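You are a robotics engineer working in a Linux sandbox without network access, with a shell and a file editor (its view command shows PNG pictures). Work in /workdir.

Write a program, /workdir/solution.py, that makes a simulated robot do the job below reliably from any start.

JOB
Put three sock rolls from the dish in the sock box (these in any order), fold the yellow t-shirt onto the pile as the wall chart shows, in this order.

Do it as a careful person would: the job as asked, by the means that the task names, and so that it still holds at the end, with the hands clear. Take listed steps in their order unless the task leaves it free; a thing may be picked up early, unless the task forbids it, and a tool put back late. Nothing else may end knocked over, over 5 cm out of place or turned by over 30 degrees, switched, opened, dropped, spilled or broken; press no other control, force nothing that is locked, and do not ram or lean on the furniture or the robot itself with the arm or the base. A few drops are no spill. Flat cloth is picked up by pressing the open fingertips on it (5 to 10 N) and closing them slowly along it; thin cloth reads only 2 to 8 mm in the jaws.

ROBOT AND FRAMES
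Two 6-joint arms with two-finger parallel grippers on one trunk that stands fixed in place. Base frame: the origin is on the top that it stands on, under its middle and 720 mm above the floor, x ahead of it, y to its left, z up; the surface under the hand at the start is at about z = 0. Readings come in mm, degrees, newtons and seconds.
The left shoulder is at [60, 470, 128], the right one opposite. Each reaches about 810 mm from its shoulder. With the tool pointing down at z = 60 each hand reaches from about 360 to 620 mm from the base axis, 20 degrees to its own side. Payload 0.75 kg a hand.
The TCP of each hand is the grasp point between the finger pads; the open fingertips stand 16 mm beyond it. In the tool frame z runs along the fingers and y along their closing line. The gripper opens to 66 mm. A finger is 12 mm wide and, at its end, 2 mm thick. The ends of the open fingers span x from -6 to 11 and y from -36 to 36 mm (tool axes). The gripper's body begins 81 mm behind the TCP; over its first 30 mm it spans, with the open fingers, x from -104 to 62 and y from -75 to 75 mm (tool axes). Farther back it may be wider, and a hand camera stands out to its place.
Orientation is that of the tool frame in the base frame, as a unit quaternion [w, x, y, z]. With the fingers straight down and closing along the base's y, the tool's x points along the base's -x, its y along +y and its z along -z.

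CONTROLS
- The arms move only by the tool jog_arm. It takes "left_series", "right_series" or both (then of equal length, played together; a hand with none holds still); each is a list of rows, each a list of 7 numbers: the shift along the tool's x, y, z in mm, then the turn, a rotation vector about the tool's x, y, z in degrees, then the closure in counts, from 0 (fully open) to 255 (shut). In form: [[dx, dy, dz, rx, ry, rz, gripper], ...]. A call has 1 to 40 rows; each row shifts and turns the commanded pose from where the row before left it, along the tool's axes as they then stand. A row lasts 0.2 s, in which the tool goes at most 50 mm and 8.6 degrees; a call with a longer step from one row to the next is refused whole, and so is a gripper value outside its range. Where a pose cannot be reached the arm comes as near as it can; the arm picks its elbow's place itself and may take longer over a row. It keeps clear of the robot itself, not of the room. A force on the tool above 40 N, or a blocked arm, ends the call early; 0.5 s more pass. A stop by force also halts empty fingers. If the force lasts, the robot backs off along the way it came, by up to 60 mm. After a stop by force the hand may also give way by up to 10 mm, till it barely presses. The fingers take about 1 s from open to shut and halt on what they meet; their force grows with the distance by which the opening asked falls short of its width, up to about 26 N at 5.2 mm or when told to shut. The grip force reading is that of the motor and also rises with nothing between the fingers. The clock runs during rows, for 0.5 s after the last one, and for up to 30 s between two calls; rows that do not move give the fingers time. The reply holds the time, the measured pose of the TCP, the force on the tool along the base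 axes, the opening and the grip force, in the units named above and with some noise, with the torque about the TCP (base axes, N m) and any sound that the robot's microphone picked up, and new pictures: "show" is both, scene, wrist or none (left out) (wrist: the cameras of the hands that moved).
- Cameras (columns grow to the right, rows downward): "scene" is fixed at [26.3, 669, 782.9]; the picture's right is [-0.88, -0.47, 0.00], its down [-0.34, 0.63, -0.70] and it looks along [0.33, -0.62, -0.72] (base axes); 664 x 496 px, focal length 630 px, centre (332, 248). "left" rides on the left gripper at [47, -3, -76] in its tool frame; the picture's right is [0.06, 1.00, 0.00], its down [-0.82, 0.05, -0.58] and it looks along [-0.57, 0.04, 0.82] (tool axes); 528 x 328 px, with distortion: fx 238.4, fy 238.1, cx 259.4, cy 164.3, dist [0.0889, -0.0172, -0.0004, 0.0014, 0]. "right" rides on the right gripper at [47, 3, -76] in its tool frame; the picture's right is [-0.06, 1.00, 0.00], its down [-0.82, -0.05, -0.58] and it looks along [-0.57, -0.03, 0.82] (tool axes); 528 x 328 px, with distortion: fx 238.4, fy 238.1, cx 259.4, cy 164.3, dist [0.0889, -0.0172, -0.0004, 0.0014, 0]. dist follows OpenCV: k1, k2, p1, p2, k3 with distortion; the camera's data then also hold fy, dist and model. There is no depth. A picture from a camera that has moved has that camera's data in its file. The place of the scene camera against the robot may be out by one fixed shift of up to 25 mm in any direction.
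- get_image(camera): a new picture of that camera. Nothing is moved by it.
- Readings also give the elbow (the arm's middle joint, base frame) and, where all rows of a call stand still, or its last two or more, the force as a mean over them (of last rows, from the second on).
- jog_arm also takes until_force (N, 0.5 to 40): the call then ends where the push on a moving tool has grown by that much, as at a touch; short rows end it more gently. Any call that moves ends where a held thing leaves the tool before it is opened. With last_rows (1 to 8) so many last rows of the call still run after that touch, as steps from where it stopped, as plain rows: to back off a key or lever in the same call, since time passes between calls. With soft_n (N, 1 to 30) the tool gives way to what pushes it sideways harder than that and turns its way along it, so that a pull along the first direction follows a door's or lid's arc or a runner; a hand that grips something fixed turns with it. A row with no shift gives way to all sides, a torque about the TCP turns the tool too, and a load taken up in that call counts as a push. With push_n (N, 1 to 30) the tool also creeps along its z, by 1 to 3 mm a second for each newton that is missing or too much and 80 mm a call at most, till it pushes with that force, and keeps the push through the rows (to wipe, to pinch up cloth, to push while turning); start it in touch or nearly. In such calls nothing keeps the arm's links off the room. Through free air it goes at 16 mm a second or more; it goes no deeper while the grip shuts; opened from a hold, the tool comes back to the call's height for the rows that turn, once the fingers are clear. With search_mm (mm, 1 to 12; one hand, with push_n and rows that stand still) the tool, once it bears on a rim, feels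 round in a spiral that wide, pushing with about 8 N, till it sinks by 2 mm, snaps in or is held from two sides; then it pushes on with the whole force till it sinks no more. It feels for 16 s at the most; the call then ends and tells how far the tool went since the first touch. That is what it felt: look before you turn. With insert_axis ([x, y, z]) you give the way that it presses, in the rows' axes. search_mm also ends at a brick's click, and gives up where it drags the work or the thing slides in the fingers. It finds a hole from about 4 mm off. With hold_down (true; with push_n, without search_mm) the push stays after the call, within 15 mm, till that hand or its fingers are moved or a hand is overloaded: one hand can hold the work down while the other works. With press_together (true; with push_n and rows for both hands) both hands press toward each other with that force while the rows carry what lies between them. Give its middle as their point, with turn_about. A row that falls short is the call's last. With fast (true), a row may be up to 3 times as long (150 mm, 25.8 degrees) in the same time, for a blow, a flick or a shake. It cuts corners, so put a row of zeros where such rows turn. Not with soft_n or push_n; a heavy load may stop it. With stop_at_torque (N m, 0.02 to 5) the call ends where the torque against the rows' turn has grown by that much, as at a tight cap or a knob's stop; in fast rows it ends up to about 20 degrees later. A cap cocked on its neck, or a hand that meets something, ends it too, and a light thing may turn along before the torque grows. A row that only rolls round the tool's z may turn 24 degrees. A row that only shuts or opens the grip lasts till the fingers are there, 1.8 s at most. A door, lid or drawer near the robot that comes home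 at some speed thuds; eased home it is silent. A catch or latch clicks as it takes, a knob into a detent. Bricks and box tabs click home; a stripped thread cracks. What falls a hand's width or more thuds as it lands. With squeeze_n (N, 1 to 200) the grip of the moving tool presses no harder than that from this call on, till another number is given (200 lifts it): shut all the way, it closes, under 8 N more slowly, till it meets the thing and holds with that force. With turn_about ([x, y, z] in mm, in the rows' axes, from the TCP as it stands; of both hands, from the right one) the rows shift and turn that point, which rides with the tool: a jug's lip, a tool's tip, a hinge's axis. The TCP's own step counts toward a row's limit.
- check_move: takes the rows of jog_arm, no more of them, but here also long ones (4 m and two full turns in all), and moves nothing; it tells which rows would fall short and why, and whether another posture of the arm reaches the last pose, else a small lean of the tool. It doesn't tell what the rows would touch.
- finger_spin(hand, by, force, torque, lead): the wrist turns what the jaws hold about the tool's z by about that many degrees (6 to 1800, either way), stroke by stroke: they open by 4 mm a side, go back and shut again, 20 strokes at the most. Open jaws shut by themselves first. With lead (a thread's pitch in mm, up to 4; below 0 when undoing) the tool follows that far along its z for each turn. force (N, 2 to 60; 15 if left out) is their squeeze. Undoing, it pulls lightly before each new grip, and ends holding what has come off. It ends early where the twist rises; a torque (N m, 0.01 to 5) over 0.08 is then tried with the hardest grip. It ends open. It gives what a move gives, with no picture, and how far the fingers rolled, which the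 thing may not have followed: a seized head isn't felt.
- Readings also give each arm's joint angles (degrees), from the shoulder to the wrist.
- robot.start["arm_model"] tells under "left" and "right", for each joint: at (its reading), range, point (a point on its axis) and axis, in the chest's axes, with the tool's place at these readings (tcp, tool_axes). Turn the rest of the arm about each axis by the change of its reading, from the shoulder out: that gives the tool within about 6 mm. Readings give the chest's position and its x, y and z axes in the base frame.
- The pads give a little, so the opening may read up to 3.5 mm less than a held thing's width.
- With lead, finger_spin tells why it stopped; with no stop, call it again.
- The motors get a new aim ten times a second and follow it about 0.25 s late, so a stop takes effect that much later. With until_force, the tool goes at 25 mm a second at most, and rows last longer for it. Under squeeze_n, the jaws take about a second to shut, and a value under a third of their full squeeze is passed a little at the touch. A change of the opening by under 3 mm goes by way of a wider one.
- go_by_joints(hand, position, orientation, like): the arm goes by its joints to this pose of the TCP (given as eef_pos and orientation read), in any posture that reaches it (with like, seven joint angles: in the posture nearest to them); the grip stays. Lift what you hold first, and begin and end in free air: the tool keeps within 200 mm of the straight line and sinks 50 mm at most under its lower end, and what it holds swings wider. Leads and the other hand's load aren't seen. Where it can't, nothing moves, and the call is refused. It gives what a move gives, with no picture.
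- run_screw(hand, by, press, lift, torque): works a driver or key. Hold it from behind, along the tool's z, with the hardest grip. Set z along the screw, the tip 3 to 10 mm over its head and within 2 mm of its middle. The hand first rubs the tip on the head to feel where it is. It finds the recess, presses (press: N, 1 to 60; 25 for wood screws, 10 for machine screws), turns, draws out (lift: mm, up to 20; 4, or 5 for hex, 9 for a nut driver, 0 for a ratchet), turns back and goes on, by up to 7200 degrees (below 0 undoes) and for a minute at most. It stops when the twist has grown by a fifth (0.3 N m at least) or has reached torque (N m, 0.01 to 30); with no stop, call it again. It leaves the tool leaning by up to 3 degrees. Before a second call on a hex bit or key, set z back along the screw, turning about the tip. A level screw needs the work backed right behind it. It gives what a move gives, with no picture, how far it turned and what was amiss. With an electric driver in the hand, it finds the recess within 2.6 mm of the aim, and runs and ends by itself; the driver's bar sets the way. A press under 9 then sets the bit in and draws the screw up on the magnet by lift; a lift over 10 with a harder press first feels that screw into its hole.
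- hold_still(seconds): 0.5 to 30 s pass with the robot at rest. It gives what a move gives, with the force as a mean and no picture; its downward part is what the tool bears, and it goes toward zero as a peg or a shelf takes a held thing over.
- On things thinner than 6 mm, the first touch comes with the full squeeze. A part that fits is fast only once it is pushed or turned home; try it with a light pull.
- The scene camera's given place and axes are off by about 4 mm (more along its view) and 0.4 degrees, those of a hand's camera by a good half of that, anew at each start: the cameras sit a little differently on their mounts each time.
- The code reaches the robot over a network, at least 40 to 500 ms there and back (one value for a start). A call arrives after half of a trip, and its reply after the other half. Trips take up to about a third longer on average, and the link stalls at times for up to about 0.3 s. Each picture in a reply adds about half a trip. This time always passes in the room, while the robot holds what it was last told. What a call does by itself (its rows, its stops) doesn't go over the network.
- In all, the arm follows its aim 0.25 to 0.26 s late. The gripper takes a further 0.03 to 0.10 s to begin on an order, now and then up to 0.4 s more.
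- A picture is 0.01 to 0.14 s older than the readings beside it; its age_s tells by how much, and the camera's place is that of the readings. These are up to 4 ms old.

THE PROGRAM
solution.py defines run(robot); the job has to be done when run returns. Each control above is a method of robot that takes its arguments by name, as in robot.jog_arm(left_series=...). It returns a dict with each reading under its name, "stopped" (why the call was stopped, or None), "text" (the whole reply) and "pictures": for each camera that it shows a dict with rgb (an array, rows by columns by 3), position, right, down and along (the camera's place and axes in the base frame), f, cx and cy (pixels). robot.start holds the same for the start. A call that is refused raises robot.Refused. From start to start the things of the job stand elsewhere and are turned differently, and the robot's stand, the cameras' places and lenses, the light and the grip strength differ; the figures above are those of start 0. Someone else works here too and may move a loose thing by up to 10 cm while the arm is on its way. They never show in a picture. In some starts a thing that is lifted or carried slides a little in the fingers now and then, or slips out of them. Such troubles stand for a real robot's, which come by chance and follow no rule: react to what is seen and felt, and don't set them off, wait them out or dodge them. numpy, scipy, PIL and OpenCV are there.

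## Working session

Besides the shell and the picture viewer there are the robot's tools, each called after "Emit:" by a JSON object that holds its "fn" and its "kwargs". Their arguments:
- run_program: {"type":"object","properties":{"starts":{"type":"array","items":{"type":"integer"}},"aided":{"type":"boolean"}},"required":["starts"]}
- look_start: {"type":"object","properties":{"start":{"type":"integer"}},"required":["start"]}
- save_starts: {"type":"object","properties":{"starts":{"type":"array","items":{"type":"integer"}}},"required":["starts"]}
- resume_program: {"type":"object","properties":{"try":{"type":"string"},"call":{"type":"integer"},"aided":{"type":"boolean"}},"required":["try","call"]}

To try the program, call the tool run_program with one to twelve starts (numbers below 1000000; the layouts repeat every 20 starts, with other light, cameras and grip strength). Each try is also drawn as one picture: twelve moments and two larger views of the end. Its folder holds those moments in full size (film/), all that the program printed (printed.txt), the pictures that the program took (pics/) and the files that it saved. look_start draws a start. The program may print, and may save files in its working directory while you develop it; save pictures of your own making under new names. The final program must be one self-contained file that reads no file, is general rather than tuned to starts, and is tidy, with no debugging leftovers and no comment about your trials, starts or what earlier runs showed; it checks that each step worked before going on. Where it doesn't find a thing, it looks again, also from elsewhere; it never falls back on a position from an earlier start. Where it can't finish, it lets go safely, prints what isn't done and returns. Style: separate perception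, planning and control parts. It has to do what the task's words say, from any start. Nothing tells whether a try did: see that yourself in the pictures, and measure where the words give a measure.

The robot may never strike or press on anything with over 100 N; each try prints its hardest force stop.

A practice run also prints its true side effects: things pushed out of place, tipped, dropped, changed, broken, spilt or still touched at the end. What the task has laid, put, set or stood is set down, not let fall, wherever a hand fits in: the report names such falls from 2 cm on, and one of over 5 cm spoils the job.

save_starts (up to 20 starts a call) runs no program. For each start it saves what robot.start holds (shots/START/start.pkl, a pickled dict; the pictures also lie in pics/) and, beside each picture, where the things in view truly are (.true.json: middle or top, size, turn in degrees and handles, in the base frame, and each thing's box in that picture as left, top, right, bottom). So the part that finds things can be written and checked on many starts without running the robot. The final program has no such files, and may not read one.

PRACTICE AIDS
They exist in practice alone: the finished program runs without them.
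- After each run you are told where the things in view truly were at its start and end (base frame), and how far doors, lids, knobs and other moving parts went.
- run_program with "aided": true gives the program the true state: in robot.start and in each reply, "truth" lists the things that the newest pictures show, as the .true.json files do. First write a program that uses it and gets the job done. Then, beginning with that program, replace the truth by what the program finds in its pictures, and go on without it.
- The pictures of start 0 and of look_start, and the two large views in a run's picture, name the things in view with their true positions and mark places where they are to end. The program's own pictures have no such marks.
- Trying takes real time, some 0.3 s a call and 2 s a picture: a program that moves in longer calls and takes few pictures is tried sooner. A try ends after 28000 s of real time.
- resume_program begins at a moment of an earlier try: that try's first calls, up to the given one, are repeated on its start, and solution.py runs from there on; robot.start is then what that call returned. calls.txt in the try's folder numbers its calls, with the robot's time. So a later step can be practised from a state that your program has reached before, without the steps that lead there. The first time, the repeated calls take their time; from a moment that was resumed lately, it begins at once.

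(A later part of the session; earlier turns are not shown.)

```bash
cd /workdir && cat dev/x3.py dev/res.py dev/proxy.py
```

```text
P=dict(fs=88,fh=81,zs=38,zh=20)
def cheat_face(job,shirt):
    if START<0: return True
    snap('face'); S=job.rig.robot.truth['small yellow t-shirt']; c=np.array(S['own_corners'])
    down=np.cross(S['neck']-c[0],c[1]-c[0])[2]>0; log('FACEDOWN',down,*shirt.origin[:2].round(1),round(shirt.yaw,1)); return down
def side_pose(arm,tip,inward,tilt,camera,roll=0.0):
    fingers=turn(*tilt*np.cross(inward,UP))@-UP
    x=np.cos(np.radians(roll))*camera-np.sin(np.radians(roll))*unit(UP+inward-((UP+inward)@fingers)*fingers)
    return arm.pose(tip,*attitude_of(Pose(tip,np.c_[x,np.cross(fingers,x),fingers])))
def edge_fold(job,hand,plan,goal,z,stroke):
    rig=job.rig; pinch=job.take([hand],plan)[hand]
    start=hand.aim.tip; end=at_height(goal(start),z); yaw=hand.attitude[0]; inward=-pinch.outward
    m=rig.motion([hand])
    for p in arc(start,end,.8,6): m.line({hand:hand.arm.pose(p,yaw)},step=32)
    m.run()
    m=rig.motion([hand]).line({hand:hand.arm.pose(end+inward*stroke,yaw)},gap=50,rows=4)
    m.line({hand:hand.arm.pose(end+inward*(stroke+15)+UP*25,yaw)},step=15).line({hand:hand.arm.pose(end+UP*90,yaw)}).run()
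def sides(job,S):
    c0=job.cloth
    for h in job.hands[::-1]:
        o=side_of(S,h); tip=c0.extreme(unit(o+.25*S.along),S.point(320)+200*o,110); U=lambda p:(p-S.origin)@o; log('sleeve',U(tip),S.local(tip)[0])
        edge_fold(job,h,lambda h:edge_pinch(job.cloth.extreme(unit(o+.25*S.along),tip,40)-6*S.along,o),lambda s:s-o*2*(U(s)-P['fs']),P['zs'],12)
        edge_fold(job,h,lambda h:edge_pinch(job.cloth.exit(hem_corner(job.cloth,S,o)+20*S.along-30*o,o),o),lambda s:S.point(20)+o*(2*P['fh']-120),P['zh'],18)
    job.look()
def strip(job,S):
    F,g=job.cloth.fit(S,outline_points([(0,0),(0,92),(400,92)],[(415,0),(428,55)])); a,c=F.local(job.cloth.outline)
    log('STRIP',F.origin,round(F.yaw,1),g.mean().round(1),'len',np.array([a.min(),a.max()]),np.array([(v,c[abs(a-v)<6].min(),c[abs(a-v)<6].max()) for v in(15,100,200,300,385) if a.min()<v<a.max()]).round().astype(int).tolist()); return F
def scoop(job,edges,camera,tilt,gap,depth,z=0):
    rig=job.rig; s,c=np.sin(np.radians(tilt)),np.cos(np.radians(tilt)); drift={h:np.zeros(3) for h in edges}
    def at(d,h,g): return {H:side_pose(H.arm,at_height(p,z+h+s*g/2)+i*(d+c*g/2)-drift[H],i,tilt,camera) for H,(p,i) in edges.items()}
    rig.approach(at(-16,45,gap),gap=gap)
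    rig.motion(edges).line(at(-10,14,gap),step=14).rest(1).run()
    drift={h:np.clip(h.tip-h.aim.tip,-7,7) for h in edges}
    rig.motion(edges).line(at(-3,-1,gap),step=8).rest(1).run()
    rig.motion(edges).line(at(depth,2,0),gap=0,rows=6,touching=True).rest().run(squeeze_n=200); [rig.look(h) for h in edges]
    if not all(h.holds for h in edges): raise StepFailed('scoop missed')
def release(job,out,gap=24,far=24):
    m=job.rig.motion(out); go=lambda d,z:{h:h.arm.pose(h.aim.tip+d*out[h]+UP*z,*h.attitude) for h in out}
    m.line(go(4,6),gap=gap,rows=3).line(go(far,8),step=12).line(go(far+(far==24)*12,70),step=25).run()
def roll_over(job,out,path,u,camera,tag):
    rig=job.rig; H=job.hands; m=rig.motion(H)
    for k,(p,roll,tilt,du) in enumerate(path):
        m.line({h:side_pose(h.arm,p+(u[h]+du)*out[h],-out[h],tilt,camera,roll) for h in H},step=35)
        if k in(len(path)//2,len(path)-1): m.run(); snap(tag); m=rig.motion(H)
    release(job,out)
def end_over(job,out,path,u,way,tag):
    rig=job.rig; H=job.hands; m=rig.motion(H)
    for k,(p,roll,_,du) in enumerate(path):
        m.line({h:h.arm.pose(p+(u[h]+du)*out[h],heading(-out[h]),30,-h.side*np.sign(way[0])*20*max(0,roll/90-1)) for h in H},step=35)
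        if k in(len(path)//2,len(path)-1): m.run(); snap(tag); m=rig.motion(H)
    release(job,{h:way for h in H},30,34)
def hem_up(job,F):
    H=job.hands; out={h:side_of(F,h) for h in H}; v=P['hemv']
    if P['hem']=='side':
        E={h:job.cloth.exit(F.point(20),out[h]) for h in H}
        scoop(job,{h:(E[h],-out[h]) for h in H},F.along,28,30,10)
        A=arc(F.point(20,0,15),F.point(v-20,0,32),.85,10); w=length(E[H[0]]-E[H[1]])/2-10
        roll_over(job,out,[(F.point(20,0,20),0,45,0)]+[(p,18*(k+1),60 if k<9 else 50,3) for k,p in enumerate(A)],{h:w for h in H},F.along,'hem')
    else:
        job.take(H,lambda h:edge_pinch(job.cloth.exit(F.point(40)+60*out[h],-F.along),-F.along,30))
        A=arc(F.point(22,0,15),F.point(v-22,0,44),.85,10)
        end_over(job,out,[(p,18*(k+1),0,3) for k,p in enumerate(A)],{h:60 for h in H},F.along,'hem')
    job.look()
PACKET=outline_points([(-110,0),(-110,93),(92,93),(110,55),(100,0)])
def fit_packet(job,yaw):
    G,g=job.cloth.fit(Frame(job.cloth.centre,yaw),PACKET); a,c=G.local(job.cloth.outline); log('FIT',G.origin,round(G.yaw,1),g.mean().round(1),np.array([a.min(),a.max(),c.min(),c.max()])); return G
def spin(job,G,goal):
    rig=job.rig; h=rig.right; by=(goal.yaw-G.yaw)%360; yaw=h.arm.azimuth(G.origin)-35
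    at=lambda t,z:{h:h.arm.pose(G.origin+t*(goal.origin-G.origin)+z*UP,yaw+t*by)}
    rig.approach(at(0,75)); rig.motion([h]).line(at(0,1),step=14).rest().run(); m=rig.motion([h])
    for t in np.arange(1,13)/12:
        m.line(at(t,1))
        if t in(.5,1): m.run(); m=rig.motion([h])
    m.line(at(1,80),step=25).run(); job.look()
def turn_over(job,G,x):
    H=job.hands; out={h:side_of(G,h) for h in H}; a=G.local(job.cloth.outline)[0]; vf=G.local(job.cloth.exit(G.origin,-G.along))[0]+6; side=P['turn']=='side'
    if side:
        v=a.max()-48; E={h:job.cloth.exit(G.point(v),out[h]) for h in H}
        scoop(job,{h:(E[h],-out[h]) for h in H},-G.along,28,P['gap'],P['depth']); u={h:length(E[H[0]]-E[H[1]])/2-P['depth'] for h in H}
    else:
        p=job.take(H,lambda h:Pinch(job.cloth.exit(G.origin+66*out[h],G.along),G.along,36,44,30),hover=90); v=np.mean([G.local(h.aim.tip)[0] for h in H]); u={h:66 for h in H}
    R=v-vf; shift=(x-G.point(vf-110)[0])/G.along[0]; log('shift',shift,R); T=P['taut']; z=22 if side else 34
    path=[(G.point(v,0,22),0,45,T/2)]
    for t in(22,45,68,90): path.append((G.point(vf+R*np.cos(np.radians(t)),0,10+R*np.sin(np.radians(t))),t,60,T))
    path.append((G.point(vf+shift+25,0,R+12),100,60,T))
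    for t in(112,135,158): path.append((G.point(vf+shift+25+(R+35)*np.cos(np.radians(t)),0,20+(R-10)*np.sin(np.radians(t))),t+8,60,T))
    path+=[(G.point(vf+shift-R-6,0,z+26),170,55,T),(G.point(vf+shift-R,0,z),175,45,T)]
    if side: roll_over(job,out,path,u,-G.along,'turn')
    else: end_over(job,out,path,u,-G.along,'turn')
    job.look()
def room(tip,tilt):
    t=np.radians(np.arange(0,tilt+1)); return np.degrees(t[tip[1]-np.maximum(216*np.sin(t)+42,115*np.sin(t)+78*np.cos(t))>-638].max(initial=0))
def drag(job,G):
    rig=job.rig; h=rig.right; pile=job.pile.frame
    rig.look_from({h:top_pose(h.arm,G.point(0,0,30),400)})
    e=job.cloth.exit(G.point(-4),-G.across)
    scoop(job,{h:(e,G.across)},-G.along,28,P['gap'],P['depth']+4)
    s=h.aim.tip; a,c=G.local(s); end=pile.point(a,c); w=90-c; via=pile.point(a,c+w+70); D=length(via-at_height(s)); m=rig.motion([h])
    m.line({h:side_pose(h.arm,at_height(s,25),G.across,45,-G.along)})
    for left,z,tilt,cut in[(w+70,50,45,0),(w+20,90,45,0),(w-40,P['high'],45,0),(55,P['high']-8,40,1),(12,84,20,1),(0,68,10,1)]:
        m.line({h:side_pose(h.arm,end+pile.across*left+z*UP,pile.across,room(end+pile.across*(left-12*(left==0)),tilt),-pile.along)},step=22)
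        if cut:
            m.run(); m=rig.motion([h])
            if left==55: rig.look_from({rig.left:rig.postures(ACROSS_THE_TABLE)[rig.left]})
            else: rig.look(rig.left)
            snap('drag')
    release(job,{h:-pile.across},28,14); result(job)
def result(job):
    rig=job.rig; h=rig.right; pile=job.pile.frame; rig.look(rig.left); rig.look_from({rig.left:rig.postures(OVERVIEW)[rig.left]})
    v,=rig.look_from({h:top_pose(h.arm,pile.point(0,0,40),400)}); snap('end')
    b=find_block(v,'yellow',46,70); log('RESULT',b and (np.array([*pile.local(b.frame.origin),wrap(b.frame.yaw-pile.yaw,180),*b[1:]])))
def fold(job,S):
    sides(job,S); F=strip(job,S); hem_up(job,F); G=fit_packet(job,F.yaw)
    if G.along[0]>0: spin(job,G,Frame((270,job.middle-30),180)); G=fit_packet(job,180)
    turn_over(job,G,np.clip(job.pile.frame.point(0,200)[0],270,440)); drag(job,fit_packet(job,G.yaw+180))
def run(robot):
    k=START%12
    P.update(relay=k%2,hem=['side','end'][k%2],turn=['side','side','end'][k//2%3],gap=[40,50][k//6],depth=[10,14][k//6],taut=[6,12][k//2%2],high=[95,115][k%2])
    P['hemv']=404 if P['turn']=='side' else 414; globals()['BOW']=[4,14][k//2%2]; log('P',P)
    rig=Rig(robot); views=[]
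    for q in SURVEY+[OVERVIEW]: views+=rig.look_from(rig.postures(q))
    arms=[h.arm for h in rig.hands]; log('calib',calibrate(views,arms),*[np.r_[a.offsets,a.camera_error] for a in arms])
    for a in arms: learn_table_tint(views,a); log(a.table_tint*100)
    socks=SockJob(rig); log('SOCKS',socks.run())
    job=ShirtJob(rig,socks.box)
    if START>=0: save_state(arms=arms,pile=job.pile,box=socks.box)
    fold(job,job.spread())
def save_state(**k): pickle.dump({n:(np.r_[v.frame.origin[:2],v.frame.yaw,v.length,v.width] if hasattr(v,'frame') else [np.r_[a.offsets,a.camera_error,a.table_tint] for a in v]) for n,v in k.items()},open('state.pkl','wb'))
def restore(robot,src):
    rig=Rig(robot); d='/workdir/runs/'+src; st=pickle.load(open(d+'/state.pkl','rb'))
    if START>=0: pickle.dump(st,open('state.pkl','wb'))
    for h,v in zip(rig.hands,st['arms']): h.arm.offsets,h.arm.camera_error,h.arm.table_tint=v[:6],v[6:12],v[12:]
    blk=lambda v:Block(Frame(v,v[2]),v[3],v[4])
    job=ShirtJob.__new__(ShirtJob); job.rig,job.hands,job.pile,job.box=rig,rig.hands,blk(st['pile']),blk(st['box']); job.middle=middle_line(job.box,job.pile)
    return job
# ===== dev logging =====
import os, sys, time, pickle, traceback
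np.set_printoptions(precision=1, suppress=True, linewidth=220)
cv2.setNumThreads(1)
START = int(re.findall(r'start(\d+)', os.getcwd())[-1]) if 'start' in os.getcwd() else -1
def log(*a):
    if START < 0: return print(*a)
    with open('log.txt', 'a') as f: print(*a, file=f)
class Proxy:
    me = None
    def __init__(s, robot):
        s.r, s.n, s.t0, s.truth, s.rig = robot, 0, time.time(), {}, None
        s.Refused = robot.Refused; s.start = robot.start; Proxy.me = s
        if 'left_width' not in s.start: s.start = robot.hold_still(seconds=0.5); s.n = 1
        s.last = s.start; s.rec('start', s.start)
    def tag(s):
        f = sys._getframe(2); names = []
        while f and len(names) < 2:
            n = f.f_code.co_name
            if n not in ('jog', 'run', 'look_from') and n[0] not in '<_' and not (n == 'look' and 'hand' in f.f_locals): names.append(n)
            f = f.f_back
        return '.'.join(names[::-1])
    def rec(s, tag, r, rows=0):
        d = {k: v for k, v in {**{k: v for k, v in s.last.items() if k not in ('pictures', 'truth')}, **r}.items() if k != 'arm_model'}; d['tag'] = tag; d['n'] = s.n
        d['pictures'] = {c: dict(p, rgb=cv2.imencode('.png' if c != 'scene' else '.jpg', p['rgb'])[1]) for c, p in (r.get('pictures') or {}).items()}
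        if s.rig: d['offsets'] = {h.name: h.arm.offsets.copy() for h in s.rig.hands}; d['aim'] = {h.name: (h.joints.copy(), h.sense.copy(), h.gap) for h in s.rig.hands}
        for t in r.get('truth') or []: s.truth[t['name']] = t
        with open('log.pkl', 'ab') as f: pickle.dump(d, f)
        out = []
        if 'left_width' in r:
            s.last = r
            for h in (s.rig.hands if s.rig else []):
                h.reading = r; out.append(f"| {h.name[0]} {h.tip.round().astype(int)} e{(h.tip - h.aim.tip).round().astype(int)} F{h.force.round().astype(int)} w{h.width}")
        log(s.n, tag, f"r{rows} t{r.get('time_s')} real{time.time() - s.t0:.0f}" if out else '', (r.get('stopped') or '')[:70], *out); s.n += 1
    def jog_arm(s, **k):
        r = s.r.jog_arm(**k); s.rec(s.tag(), r, len(k.get('left_series') or k['right_series'])); return r
    def get_image(s, **k):
        r = s.r.get_image(**k); s.rec(s.tag() + ' img', r); return r
    def hold_still(s, **k):
        r = s.r.hold_still(**k); s.rec(s.tag(), r); return r
def snap(tag, cam='scene'):
    s = Proxy.me; r = s.r.get_image(camera=cam); s.rec('snap ' + tag, r)
    S = s.truth.get('small yellow t-shirt')
    if S and any(t['name'] == S['name'] for t in r.get('truth') or []): log('    truth', np.array(S['own_corners'] + [S['neck']]).astype(int).tolist(), 'top', S['top_z'], 'c', S['centre'])
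_init = Rig.__init__
def _rig_init(self, robot): _init(self, robot); robot.rig = self
Rig.__init__ = _rig_init
_run = run
def run(robot):
    try: _run(Proxy(robot))
    except Exception: log(traceback.format_exc()); print(traceback.format_exc().splitlines()[-1][:150])
```

```bash
cd /workdir && cat dev/show.py dev/util.py dev/widths.py; for d in runs/012*; do echo == $d; grep -E "^(STRIP|FIT|RESULT|TROUBLE|MISSED|FACEDOWN|sleeve|shift|StepFailed|solution.StepFailed)" $d/log.txt | cut -c1-230; tail -1 $d/log.txt | cut -c1-200; done
```

```text
"""show.py runs cols scale cam:tagregex[:slice] ... ; top/topl/topr rectified table; pile(l/r) rectified pile; crop/cropp scene crops"""
import sys,re; sys.path.insert(0,'/workdir/dev')
from util import *; from mont import mont
ims=[];lab=[]
for d in runs(sys.argv[1]):
  L=load(d); out=[]
  for a in sys.argv[4:]:
    c,t,*sl=a.split(':',2); k={'top':'scene','topl':'left','topr':'right','crop':'scene','cropp':'scene','pile':'right','zoomp':'scene'}.get(c,c)
    R=[r for r in L if re.search(t,f"{r['n']} {r['tag']}") and k in r['pictures']]
    if sl: R=eval(f'R[{sl[0]}]')
    for r in R:
        p=fixed(r,k)
        pile=np.array([t for t in truth0(d) if 'pink' in t['name']][0]['centre'])
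        if c.startswith('top'): im=top(p,50,680,-330,250,1.5)
        elif c=='pile': im=top(p,pile[0]-175,pile[0]+175,pile[1]-165,pile[1]+165,1,45)
        elif c in('crop','cropp','zoomp'):
            C=[330,-50,60] if c=='crop' else pile+[0,50,70] if c=='cropp' else pile+[0,0,15]; u,v=project(p,C); s=p['f']/np.linalg.norm(p['position']-C)*{'crop':620,'cropp':560,'zoomp':340}[c]/528
            im=cv2.warpAffine(p['rgb'][...,::-1],np.array([[s,0,u-264*s],[0,s,v-190*s]]),(528,380),flags=cv2.INTER_CUBIC|cv2.WARP_INVERSE_MAP)
        else: im=p['rgb'][...,::-1].copy()
        out.append((r['n'],len(out),im,f"{name(d)[3:]} {r['n']} {r['tag'].replace('snap ','')[-22:]}"))
  for o in sorted(out,key=lambda o:o[:2]): ims.append(o[2]); lab.append(o[3])
print(len(ims)); mont(ims,'/workdir/tmp/m.png',int(sys.argv[2]),float(sys.argv[3]),lab)
import pickle,numpy as np,cv2,glob,re,json,sys
sys.path.insert(0,'/workdir')
from scipy.spatial.transform import Rotation as Rot
np.set_printoptions(precision=1,suppress=True,linewidth=220)
class Pic(dict):
    def __getitem__(s,k):
        v=dict.__getitem__(s,k)
        return cv2.imdecode(v,1) if k=='rgb' and v.ndim<3 else v
def load(d):
    L=[]
    with open(d+'/log.pkl','rb') as f:
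        while True:
            try: L.append(pickle.load(f))
            except Exception: break
    for r in L: r['pictures']={c:Pic(p) for c,p in (r.get('pictures') or {}).items()}
    return L
def runs(pats): return [g for pat in pats.split(',') for g in sorted(glob.glob('/workdir/runs/'+pat))]
def name(d): return d.split('/')[-1].replace('_start','s')
def truth0(d):
    s=int(d.split('start')[-1])%20; T={}
    for f in glob.glob(f'/workdir/shots/{s}/pics/*.true.json'):
        for t in json.load(open(f))['things']: T[(t['name'],str(t.get('centre')))]=t
    return list(T.values())
def q2R(q): return Rot.from_quat([q[1],q[2],q[3],q[0]]).as_matrix()
def camR(p): return np.array([p['right'],p['down'],p['along']]).T
def D(p): return np.array(p.get('dist',np.zeros(5)),float)
def project(p,P):
    c=(np.asarray(P,float)-p['position'])@camR(p); z=np.maximum(c[...,2],1e-3); x=c[...,0]/z; y=c[...,1]/z
    k1,k2,p1,p2,k3=D(p); r2=np.minimum(x*x+y*y,3); g=1+k1*r2+k2*r2*r2
    xd=x*g+2*p1*x*y+p2*(r2+2*x*x); yd=y*g+p1*(r2+2*y*y)+2*p2*x*y
    uv=np.stack([xd*p['f']+p['cx'],yd*p.get('fy',p['f'])+p['cy']],-1); uv[(c[...,2]<1)|(r2>=3)]=-1e4
    return uv
def top(p,x0=-50,x1=750,y0=-650,y1=650,res=2,z=0):
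    X,Y=np.meshgrid(np.arange(x1,x0,-res),np.arange(y1,y0,-res),indexing='ij')
    uv=project(p,np.stack([X,Y,X*0+z],-1)).astype(np.float32)
    return cv2.remap(p['rgb'][...,::-1],uv[...,0],uv[...,1],cv2.INTER_CUBIC)
def view(S,r,h,arm=None):
    hand=S.Hand(h,1 if h=='left' else -1,r)
    if arm is None: arm=hand.arm; arm.offsets=r.get('offsets',{}).get(h,np.zeros(6))
    return S.View(r['pictures'][h],arm,hand.joints,hand.width)
def fixed(r,h):
    """picture with calibrated camera place"""
    from kin import fk,ik
    p=Pic(r['pictures'][h])
    if h=='scene' or 'offsets' not in r: return p
    q=ik(h,np.array(r[h+'_eef_pos']),q2R(r[h+'_orientation'])); P0,R0=fk(h,q); P1,R1=fk(h,q+r['offsets'][h]); M=R1@R0.T
    p['position']=P1+M@(p['position']-P0)
    for k in('right','down','along'): p[k]=M@p[k]
    return p
def arms_of(S,d):
    st=pickle.load(open(d+'/state.pkl','rb')); A={}
    for h,s,v in zip(('left','right'),(1,-1),st['arms']):
        a=A[h]=S.Arm(s); a.offsets,a.camera_error,a.table_tint=v[:6],v[6:12],v[12:]
    return A
def looks(S,d):
    """(n, [left,right] views, truth) for each overview look"""
    L=load(d); A=arms_of(S,d)
    for i,r in enumerate(L):
        if re.match('snap look',r['tag']) and 'left' in L[i-2]['pictures'] and 'right' in L[i-1]['pictures']:
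            T=[t for q in L[i-2:i+1] for t in q.get('truth') or [] if 'yellow' in t['name']]
            yield r['n'],[view(S,L[i-2],'left',A['left']),view(S,L[i-1],'right',A['right'])],T and T[-1],r['tag']
import sys; sys.path.insert(0,'/workdir/dev')
from util import *
for d in runs(sys.argv[1]):
    L=load(d); print('==',name(d)); cur={'left':[], 'right':[]}
    for r in L:
        if 'aim' not in r or 'img' in r['tag'] or 'snap' in r['tag']: continue
        out=[]
        for h in cur:
            if r['aim'][h][2]==0: cur[h].append((r['n'],r['tag'],r[h+'_width'],'!' if r.get('stopped') else ''))
            elif cur[h]:
                c=cur[h]; ws=[]
                for x in c:
                    if not ws or abs(x[2]-ws[-1][0])>.35 or x[3]: ws.append(x[2:])
                if c[0][2]<20: out.append(f"{h[0]} {c[0][0]}-{c[-1][0]} {c[-1][1].split('.')[-1][:8]} "+' '.join(f"{w}{s}" for w,s in ws))
                cur[h]=[]
        if out: print('  ',' | '.join(out))
== runs/012_start52
FACEDOWN False 120.0 -17.6 -0.1
FACEDOWN True 585.0 -14.8 -179.7
sleeve 221.0674844888425 294.25669870616093
sleeve 212.31178520687908 323.7295438013157
STRIP [586.8 -14.5   0. ] -179.3 4.9 len [ -2.9 427.5] [[15, -91, 73], [100, -92, 88], [200, -87, 91], [300, -84, 88], [385, -71, 83]]
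FIT [268.2 -24.3   0. ] -178.9 4.8 [-109.8  107.1 -100.7  103.9]
shift 59.097121620890675 168.47272770300734
FIT [422.9 -36.5   0. ] 5.1 10.8 [-117.6  108.2 -115.9  118.8]
RESULT [ 11.4  10.7  15.1 233.4 208.4]
RESULT [ 11.4  10.7  15.1 233.4 208.4]
== runs/012_start53
FACEDOWN True 125.6 -64.7 0.8
sleeve 200.17780620964334 294.753619870577
sleeve 175.41581202079217 353.6790958749981
STRIP [118.  -66.4   0. ] 1.2 4.3 len [ -3.8 425.4] [[15, -92, 90], [100, -90, 92], [200, -90, 88], [300, -86, 78], [385, -92, 72]]
FIT [447.8 -60.6   0. ] 2.9 6.2 [-110.1  103.8  -90.7   89.5]
FIT [284.6 -96.8   0. ] 167.8 4.8 [-110.9  102.4  -93.1   91.5]
shift 67.42455217116706 171.77463986167862
FIT [ 425.8 -127.6    0. ] -9.2 13.6 [-247.1  125.3  -93.6  106.4]
RESULT [-31.7  39.9 -31.4 240.3 212. ]
RESULT [-31.7  39.9 -31.4 240.3 212. ]
== runs/012_start54
FACEDOWN True 129.2 -25.9 -0.2
sleeve 186.3648467086289 321.9751374230485
sleeve 171.59086706693182 354.12182763336745
STRIP [119.8 -44.9   0. ] 5.7 6.5 len [ -6.3 436.6] [[15, -89, 92], [100, -92, 90], [200, -91, 84], [300, -89, 70], [385, -88, 59]]

== runs/012_start55
FACEDOWN True 122.1 -38.9 2.1
sleeve 202.83224991327654 289.69772433030386
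sleeve 176.42002075917605 332.26559756545674
STRIP [116.7 -43.8   0. ] 5.0 8.1 len [ -5.2 432.4] [[15, -90, 89], [100, -92, 87], [200, -90, 75], [300, -87, 64], [385, -94, 59]]
FIT [438.3 -13.    0. ] 1.6 10.0 [-109.9  107.9  -92.8   83.3]
FIT [282.9 -61.    0. ] 167.9 8.3 [-110.1  110.   -92.6   90.5]
shift 227.1652103924317 166.04266930810172

== runs/012_start56
FACEDOWN False 126.1 -67.3 0.5
FACEDOWN True 585.4 -68.5 179.5
sleeve 233.31545299877604 328.40910521125255
sleeve 207.24289618364253 335.16935414617814
STRIP [592.  -65.1   0. ] 178.7 5.1 len [ -7.7 430.8] [[15, -87, 87], [100, -89, 89], [200, -89, 89], [300, -81, 89], [385, -67, 88]]
FIT [277.3 -58.5   0. ] 178.0 5.2 [-113.   113.2 -103.1  107. ]
shift 144.77648100819746 172.02882000981057
FIT [324.5 -83.5   0. ] 0.1 12.9 [-142.4  115.7 -106.5  127.4]
RESULT None
RESULT None
== runs/012_start57
FACEDOWN True 127.9 -52.1 -1.2
sleeve 172.1062491256628 360.38729800066557
sleeve 183.23754582260145 344.74896715092626
STRIP [125.1 -55.5   0. ] -2.1 8.6 len [ -7.7 432.4] [[15, -94, 88], [100, -85, 91], [200, -73, 93], [300, -64, 86], [385, -57, 85]]
FIT [449.2 -66.5   0. ] 0.9 7.4 [-108.4  105.9  -90.8   92.1]
FIT [ 295.1 -116.2    0. ] -146.4 15.2 [-110.5   65.6 -119.1   96.9]

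== runs/012_start58
FACEDOWN False 124.1 -36.4 -0.7
FACEDOWN True 567.8 -39.2 -178.4
sleeve 168.57396189524576 286.90447478109735
sleeve 191.47802386945932 318.0007195026305

== runs/012_start59
FACEDOWN True 129.2 -71.4 0.9
sleeve 195.2565812348092 340.6402167580447
sleeve 174.7744313038755 329.77330553195367
STRIP [121.9 -73.2   0. ] -0.0 7.6 len [ -2.  428.1] [[15, -89, 83], [100, -85, 87], [200, -75, 91], [300, -69, 87], [385, -65, 89]]
FIT [460.1 -72.6   0. ] 1.6 7.4 [-109.9  108.5  -91.7   93.2]
FIT [ 290.3 -104.9    0. ] 160.8 6.7 [-110.5  112.6  -92.    94.3]
shift 162.39834316975896 173.82145444172568
FIT [ 334.5 -120.6    0. ] -12.3 8.9 [-147.1  109.8  -93.1   93.9]
RESULT [-14.6  -7.1  83.5 209.7 209.1]
RESULT [-14.6  -7.1  83.5 209.7 209.1]
== runs/012_start60
FACEDOWN False 121.7 -66.5 -0.7
TROUBLE stopped in row 2 (right hand): the force on the tool passed its limit at 43 N (the readings are from after the stop); the commanded pose is now the measured one
FACEDOWN False 118.6 -66.4 -1.0
FACEDOWN True 577.2 -67.7 179.7
sleeve 227.0346887657682 324.17131618257605
sleeve 207.77966698352446 352.0904937989027
STRIP [578.7 -69.9   0. ] -179.5 9.7 len [-12.8 431.1] [[15, -90, 66], [100, -85, 73], [200, -90, 76], [300, -91, 70], [385, -87, 71]]
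FIT [261.  -72.5   0. ] 177.4 4.1 [-112.2  110.9  -94.4   96.3]
shift 58.264691717040975 168.11123877988825
FIT [438.7 -93.    0. ] -12.1 11.3 [-110.7   81.8  -97.2  107.8]
RESULT [ -8.5   8.   85.6 214.9 186.3]
RESULT [ -8.5   8.   85.6 214.9 186.3]
== runs/012_start61
FACEDOWN False 125.0 -20.0 -1.2
FACEDOWN True 561.0 -18.4 -179.5
sleeve 214.08199663889312 302.0034914567612
sleeve 171.37322320546093 293.8764675428349
MISSED ['left']
STRIP [562.2 -14.2   0. ] -179.0 6.1 len [ -9.1 431.1] [[15, -87, 85], [100, -84, 86], [200, -86, 88], [300, -78, 91], [385, -73, 83]]
FIT [250.2 -22.5   0. ] -179.5 5.5 [-111.9  108.6  -89.    90.3]
shift 126.2549466769442 166.4412238224694
FIT [355.1 -20.7   0. ] -1.6 7.9 [-110.    90.2  -94.3   94.6]
RESULT [ -0.7   2.  -89.1 191.6 189.8]
RESULT [ -0.7   2.  -89.1 191.6 189.8]
== runs/012_start62
TROUBLE the sock roll is no longer there
FACEDOWN True 126.3 -20.4 0.9
sleeve 180.78198194997032 327.4003004968387
sleeve 176.57862808958106 316.5298420686647
STRIP [121.4 -22.8   0. ] 4.5 11.1 len [ -7.6 432.4] [[15, -93, 74], [100, -90, 75], [200, -90, 70], [300, -88, 62], [385, -93, 55]]
FIT [444.7   0.1   0. ] 2.2 6.1 [-111.3  106.7  -97.   118. ]
FIT [276.1 -47.    0. ] 175.7 5.7 [-112.3  110.2 -100.   114.6]

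== runs/012_start63
FACEDOWN False 128.4 -16.4 0.3
TROUBLE stopped in row 7 (left hand): the force on the tool passed its limit at 50 N (the readings are from after the stop); the commanded pose is now the measured one
TROUBLE stopped in row 5 (left hand): the force on the tool passed its limit at 45 N (the readings are from after the stop); the commanded pose is now the measured one
TROUBLE stopped in row 6 (left hand): the force on the tool passed its limit at 41 N (the readings are from after the stop); the commanded pose is now the measured one
```

```bash
cd /workdir && python3 dev/show.py '012_start5[2-7]' 6 .6 'top:snap look$:-6:' && python3 -c "
from PIL import Image; print(Image.open('tmp/m.png').size)"
```

```text
34
(1392, 1512)
```

View /workdir/tmp/m.png

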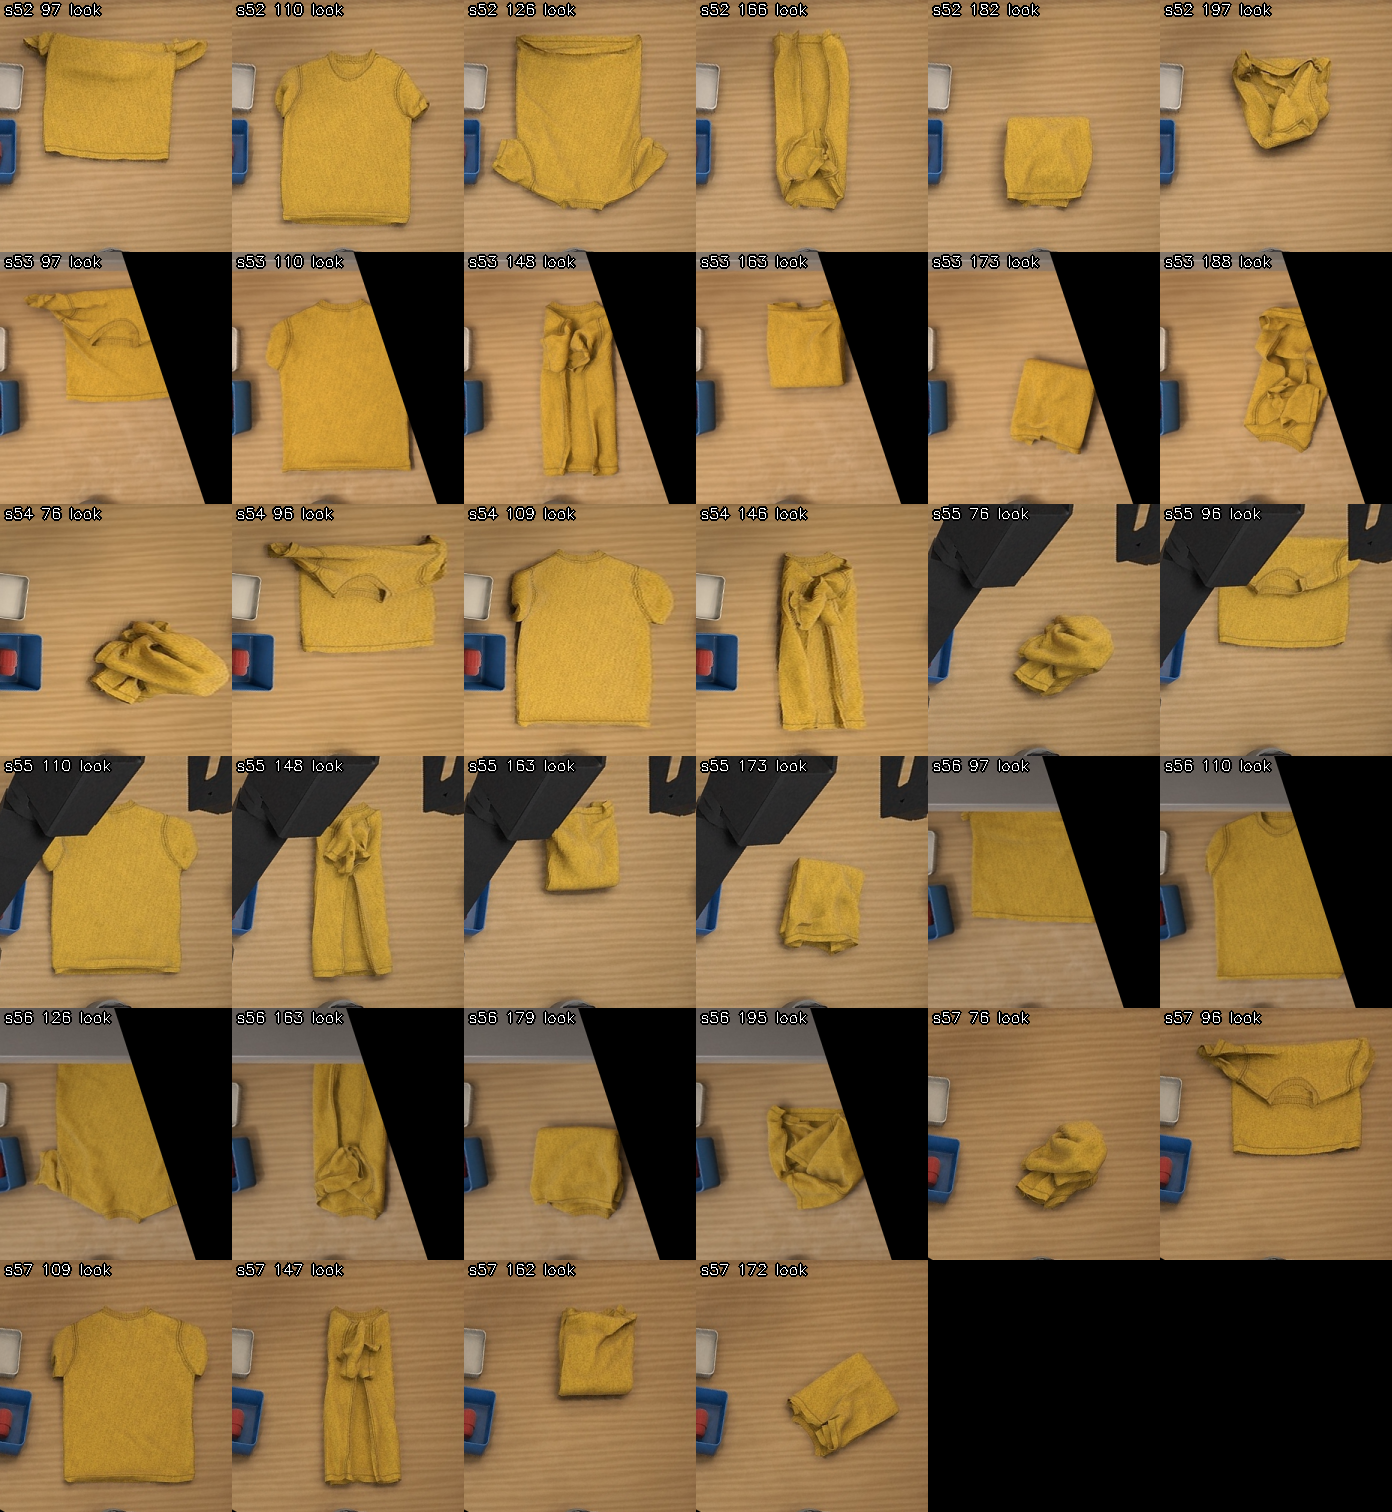

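```bash
cd /workdir && python3 dev/show.py '012_start5[89],012_start6[0-3]' 6 .6 'top:snap look$:-6:' && python3 dev/widths.py '012*'
```

```text
35
== 012s52
   l 81-92 hang_and 4.4 | r 81-92 hang_and 3.8 3.4
   l 102-105 hang_and 4.4 3.6 | r 102-105 hang_and 5.2 2.5
   l 118-121 hang_and 3.8 | r 118-121 hang_and 4.8 2.5
   r 134-136 edge_fol 3.6 3.1
   r 142-144 edge_fol 4.2
   l 150-152 edge_fol 3.6
   l 159-161 edge_fol 2.9
   l 170-175 roll_ove 3.4 | r 170-175 roll_ove 2.1
   l 187-191 end_over 3.1 | r 187-191 end_over 3.8 3.1
   r 203-212 drag 6.7 5.2 3.6
== 012s53
   l 81-92 hang_and 3.8 3.4 | r 81-92 hang_and 4.0 3.2
   l 102-105 hang_and 3.6 3.2 | r 102-105 hang_and 2.5
   r 118-120 edge_fol 3.5
   r 125-127 edge_fol 3.0
   l 134-136 edge_fol 4.4
   l 141-143 edge_fol 2.9
   l 153-157 end_over 4.5 3.6 | r 153-157 end_over 3.1
   l 178-182 end_over 4.2 | r 178-182 end_over 5.5 5.1
   r 194-203 drag 4.5
== 012s54
   l 81-91 hang_and 4.0 | r 81-91 hang_and 5.8 5.4 5.0
   l 101-104 hang_and 3.2 | r 101-104 hang_and 3.6 3.2
   r 116-118 edge_fol 3.6 2.9 2.2
   r 123-125 edge_fol 2.5
   l 132-134 edge_fol 3.6
   l 139-141 edge_fol 3.2
== 012s55
   l 81-91 hang_and 4.3 | r 81-91 hang_and 4.7 4.3 3.8
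   l 102-105 hang_and 3.2 | r 102-105 hang_and 3.4
   r 118-120 edge_fol 2.7
   r 125-127 edge_fol 2.3
   l 134-136 edge_fol 3.1
   l 141-143 edge_fol 2.5
   l 153-157 end_over 4.1 | r 153-157 end_over 3.1
== 012s56
   l 81-92 hang_and 4.1 3.7 | r 81-92 hang_and 4.8 4.4 3.7
   l 102-105 hang_and 4.1 3.7 | r 102-105 hang_and 3.4 2.9
   l 118-121 hang_and 3.7 | r 118-121 hang_and 4.2 3.7
   r 133-135 edge_fol 3.9 3.1
   r 141-143 edge_fol 2.9
   l 149-151 edge_fol 4.2 3.7
   l 156-158 edge_fol 4.1 3.7
   l 167-172 roll_ove 3.4 | r 167-172 roll_ove 2.4 2.0
   l 184-189 roll_ove 6.1 4.9 | r 184-189 roll_ove 7.5 3.6
   r 201-210 drag 2.2
== 012s57
   l 81-91 hang_and 4.5 | r 81-91 hang_and 4.5
   l 101-104 hang_and 3.9 2.5 | r 101-104 hang_and 3.9 3.4
   r 117-119 edge_fol 3.6
   r 124-126 edge_fol 2.5
   l 133-135 edge_fol 4.5
   l 140-142 edge_fol 2.2
   l 152-156 end_over 4.8 4.2 | r 152-156 end_over 4.2 3.1
== 012s58
   l 81-91 hang_and 6.4 | r 81-91 hang_and 3.8
   l 101-104 hang_and 4.3 3.2 | r 101-104 hang_and 4.3 3.5
   l 117-120 hang_and 4.1 3.5 | r 117-120 hang_and 4.1
   l 131-134 hang_and 3.5 | r 131-134 hang_and 4.1
   r 146-148 edge_fol 4.3
   r 154-156 edge_fol 3.5
   l 162-164 edge_fol 4.1
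== 012s59
   l 81-92 hang_and 2.4 | r 81-92 hang_and 6.2 5.1
   l 103-106 hang_and 4.5 3.0 | r 103-106 hang_and 4.5
   r 118-120 edge_fol 5.1 3.2 2.2
   r 125-127 edge_fol 3.5 2.9
   l 134-136 edge_fol 6.2 5.1
   l 142-144 edge_fol 3.7 3.0
   l 154-158 end_over 3.4 | r 154-158 end_over 3.7
   l 179-183 end_over 8.2 6.4 4.5 | r 179-183 end_over 7.7 6.1
   r 195-204 drag 8.8 7.8
== 012s60
   l 81-91 hang_and 6.4 | r 81-91 hang_and 4.6
   l 101-104 hang_and 4.3 3.8 | r 101-104 hang_and 3.5
   l 131-134 hang_and 4.6 4.1 | r 131-134 hang_and 3.8
   r 146-148 edge_fol 3.2
   r 153-155 edge_fol 3.5
   l 162-164 edge_fol 3.2
   l 169-171 edge_fol 3.8 2.3
   l 180-185 roll_ove 2.0 | r 180-185 roll_ove 3.8 3.2
   l 197-202 roll_ove 8.1 7.5 | r 197-202 roll_ove 7.0 4.3
   r 214-223 drag 7.0 3.5
== 012s61
   l 82-93 hang_and 4.8 3.7 | r 82-93 hang_and 4.8 4.4
   l 104-107 hang_and 4.1 3.4 | r 104-107 hang_and 3.1 2.7
   l 120-123 hang_and 4.8 3.7 | r 120-123 hang_and 4.1 3.7
   l 134-137 hang_and 2.7 | r 134-137 hang_and 2.4 2.0
   r 149-151 edge_fol 3.7
   r 157-159 edge_fol 4.1 2.4
   l 165-166 take 3.4 1.4
   l 171-173 edge_fol 4.8 4.4
   l 180-182 edge_fol 3.1 2.7
   l 194-198 end_over 2.4 | r 194-198 end_over 2.4 2.0
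   l 209-214 roll_ove 7.5 4.8 | r 209-214 roll_ove 7.1 6.5
   r 226-235 drag 7.1 6.5
== 012s62
   l 87-97 hang_and 3.4 | r 87-97 hang_and 4.8 4.2
   l 107-110 hang_and 3.1 | r 107-110 hang_and 3.4
   r 122-124 edge_fol 2.9
   r 129-131 edge_fol 2.7
   l 138-140 edge_fol 3.6
   l 145-147 edge_fol 3.5
   l 157-162 roll_ove 2.5 | r 157-162 roll_ove 2.2
== 012s63
   l 81-92 hang_and 3.8 | r 81-92 hang_and 5.1
   l 102-105 hang_and 5.1 | r 102-105 hang_and 3.5 2.9
   l 118-121 hang_and 4.2 3.8 | r 118-121 hang_and 5.1 2.6
   r 139-139 pinch 14.1!
```

View /workdir/tmp/m.png

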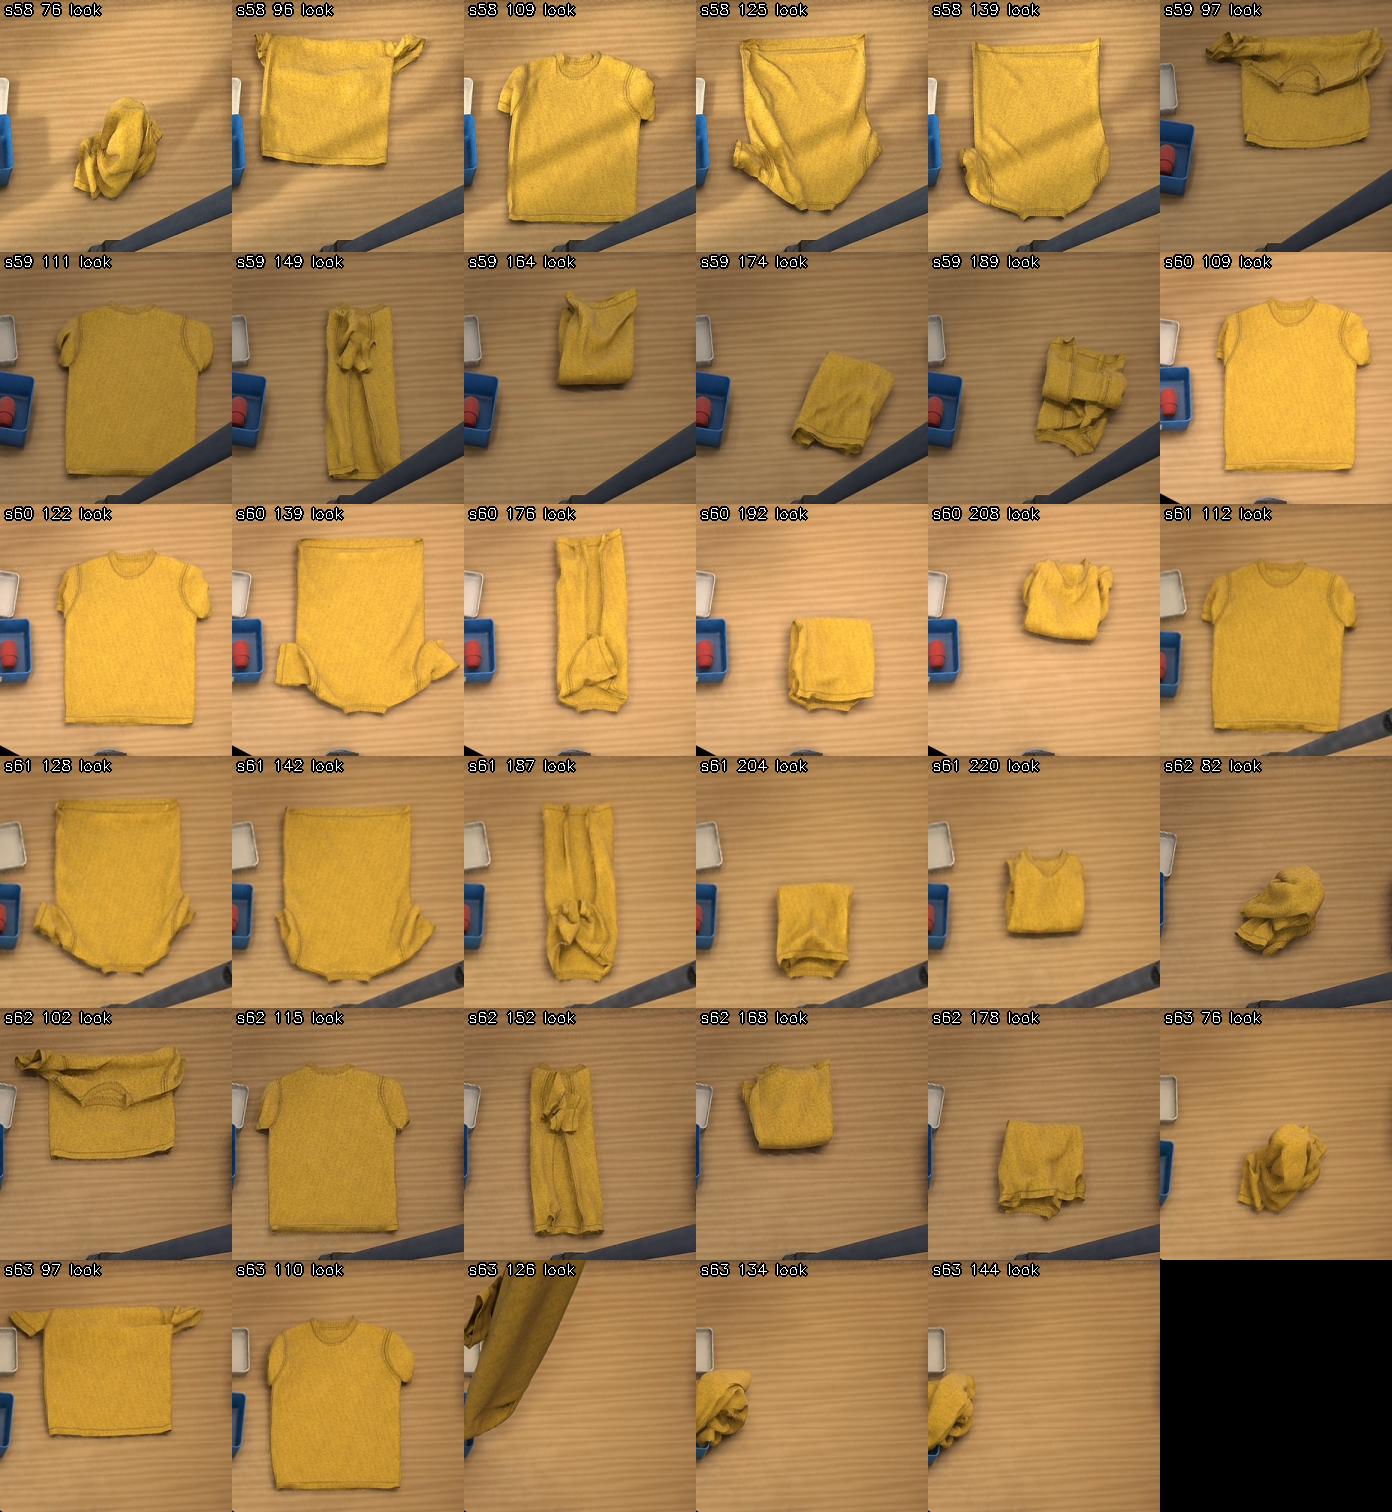

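```bash
cd /workdir && python3 dev/show.py '012_start61,012_start60' 4 .7 'crop:snap (turn|hem)' 'cropp:snap drag' 'zoomp:snap end' 'pile:result img' 'left:scoop img' 'right:scoop img' 
```

```text
26
```

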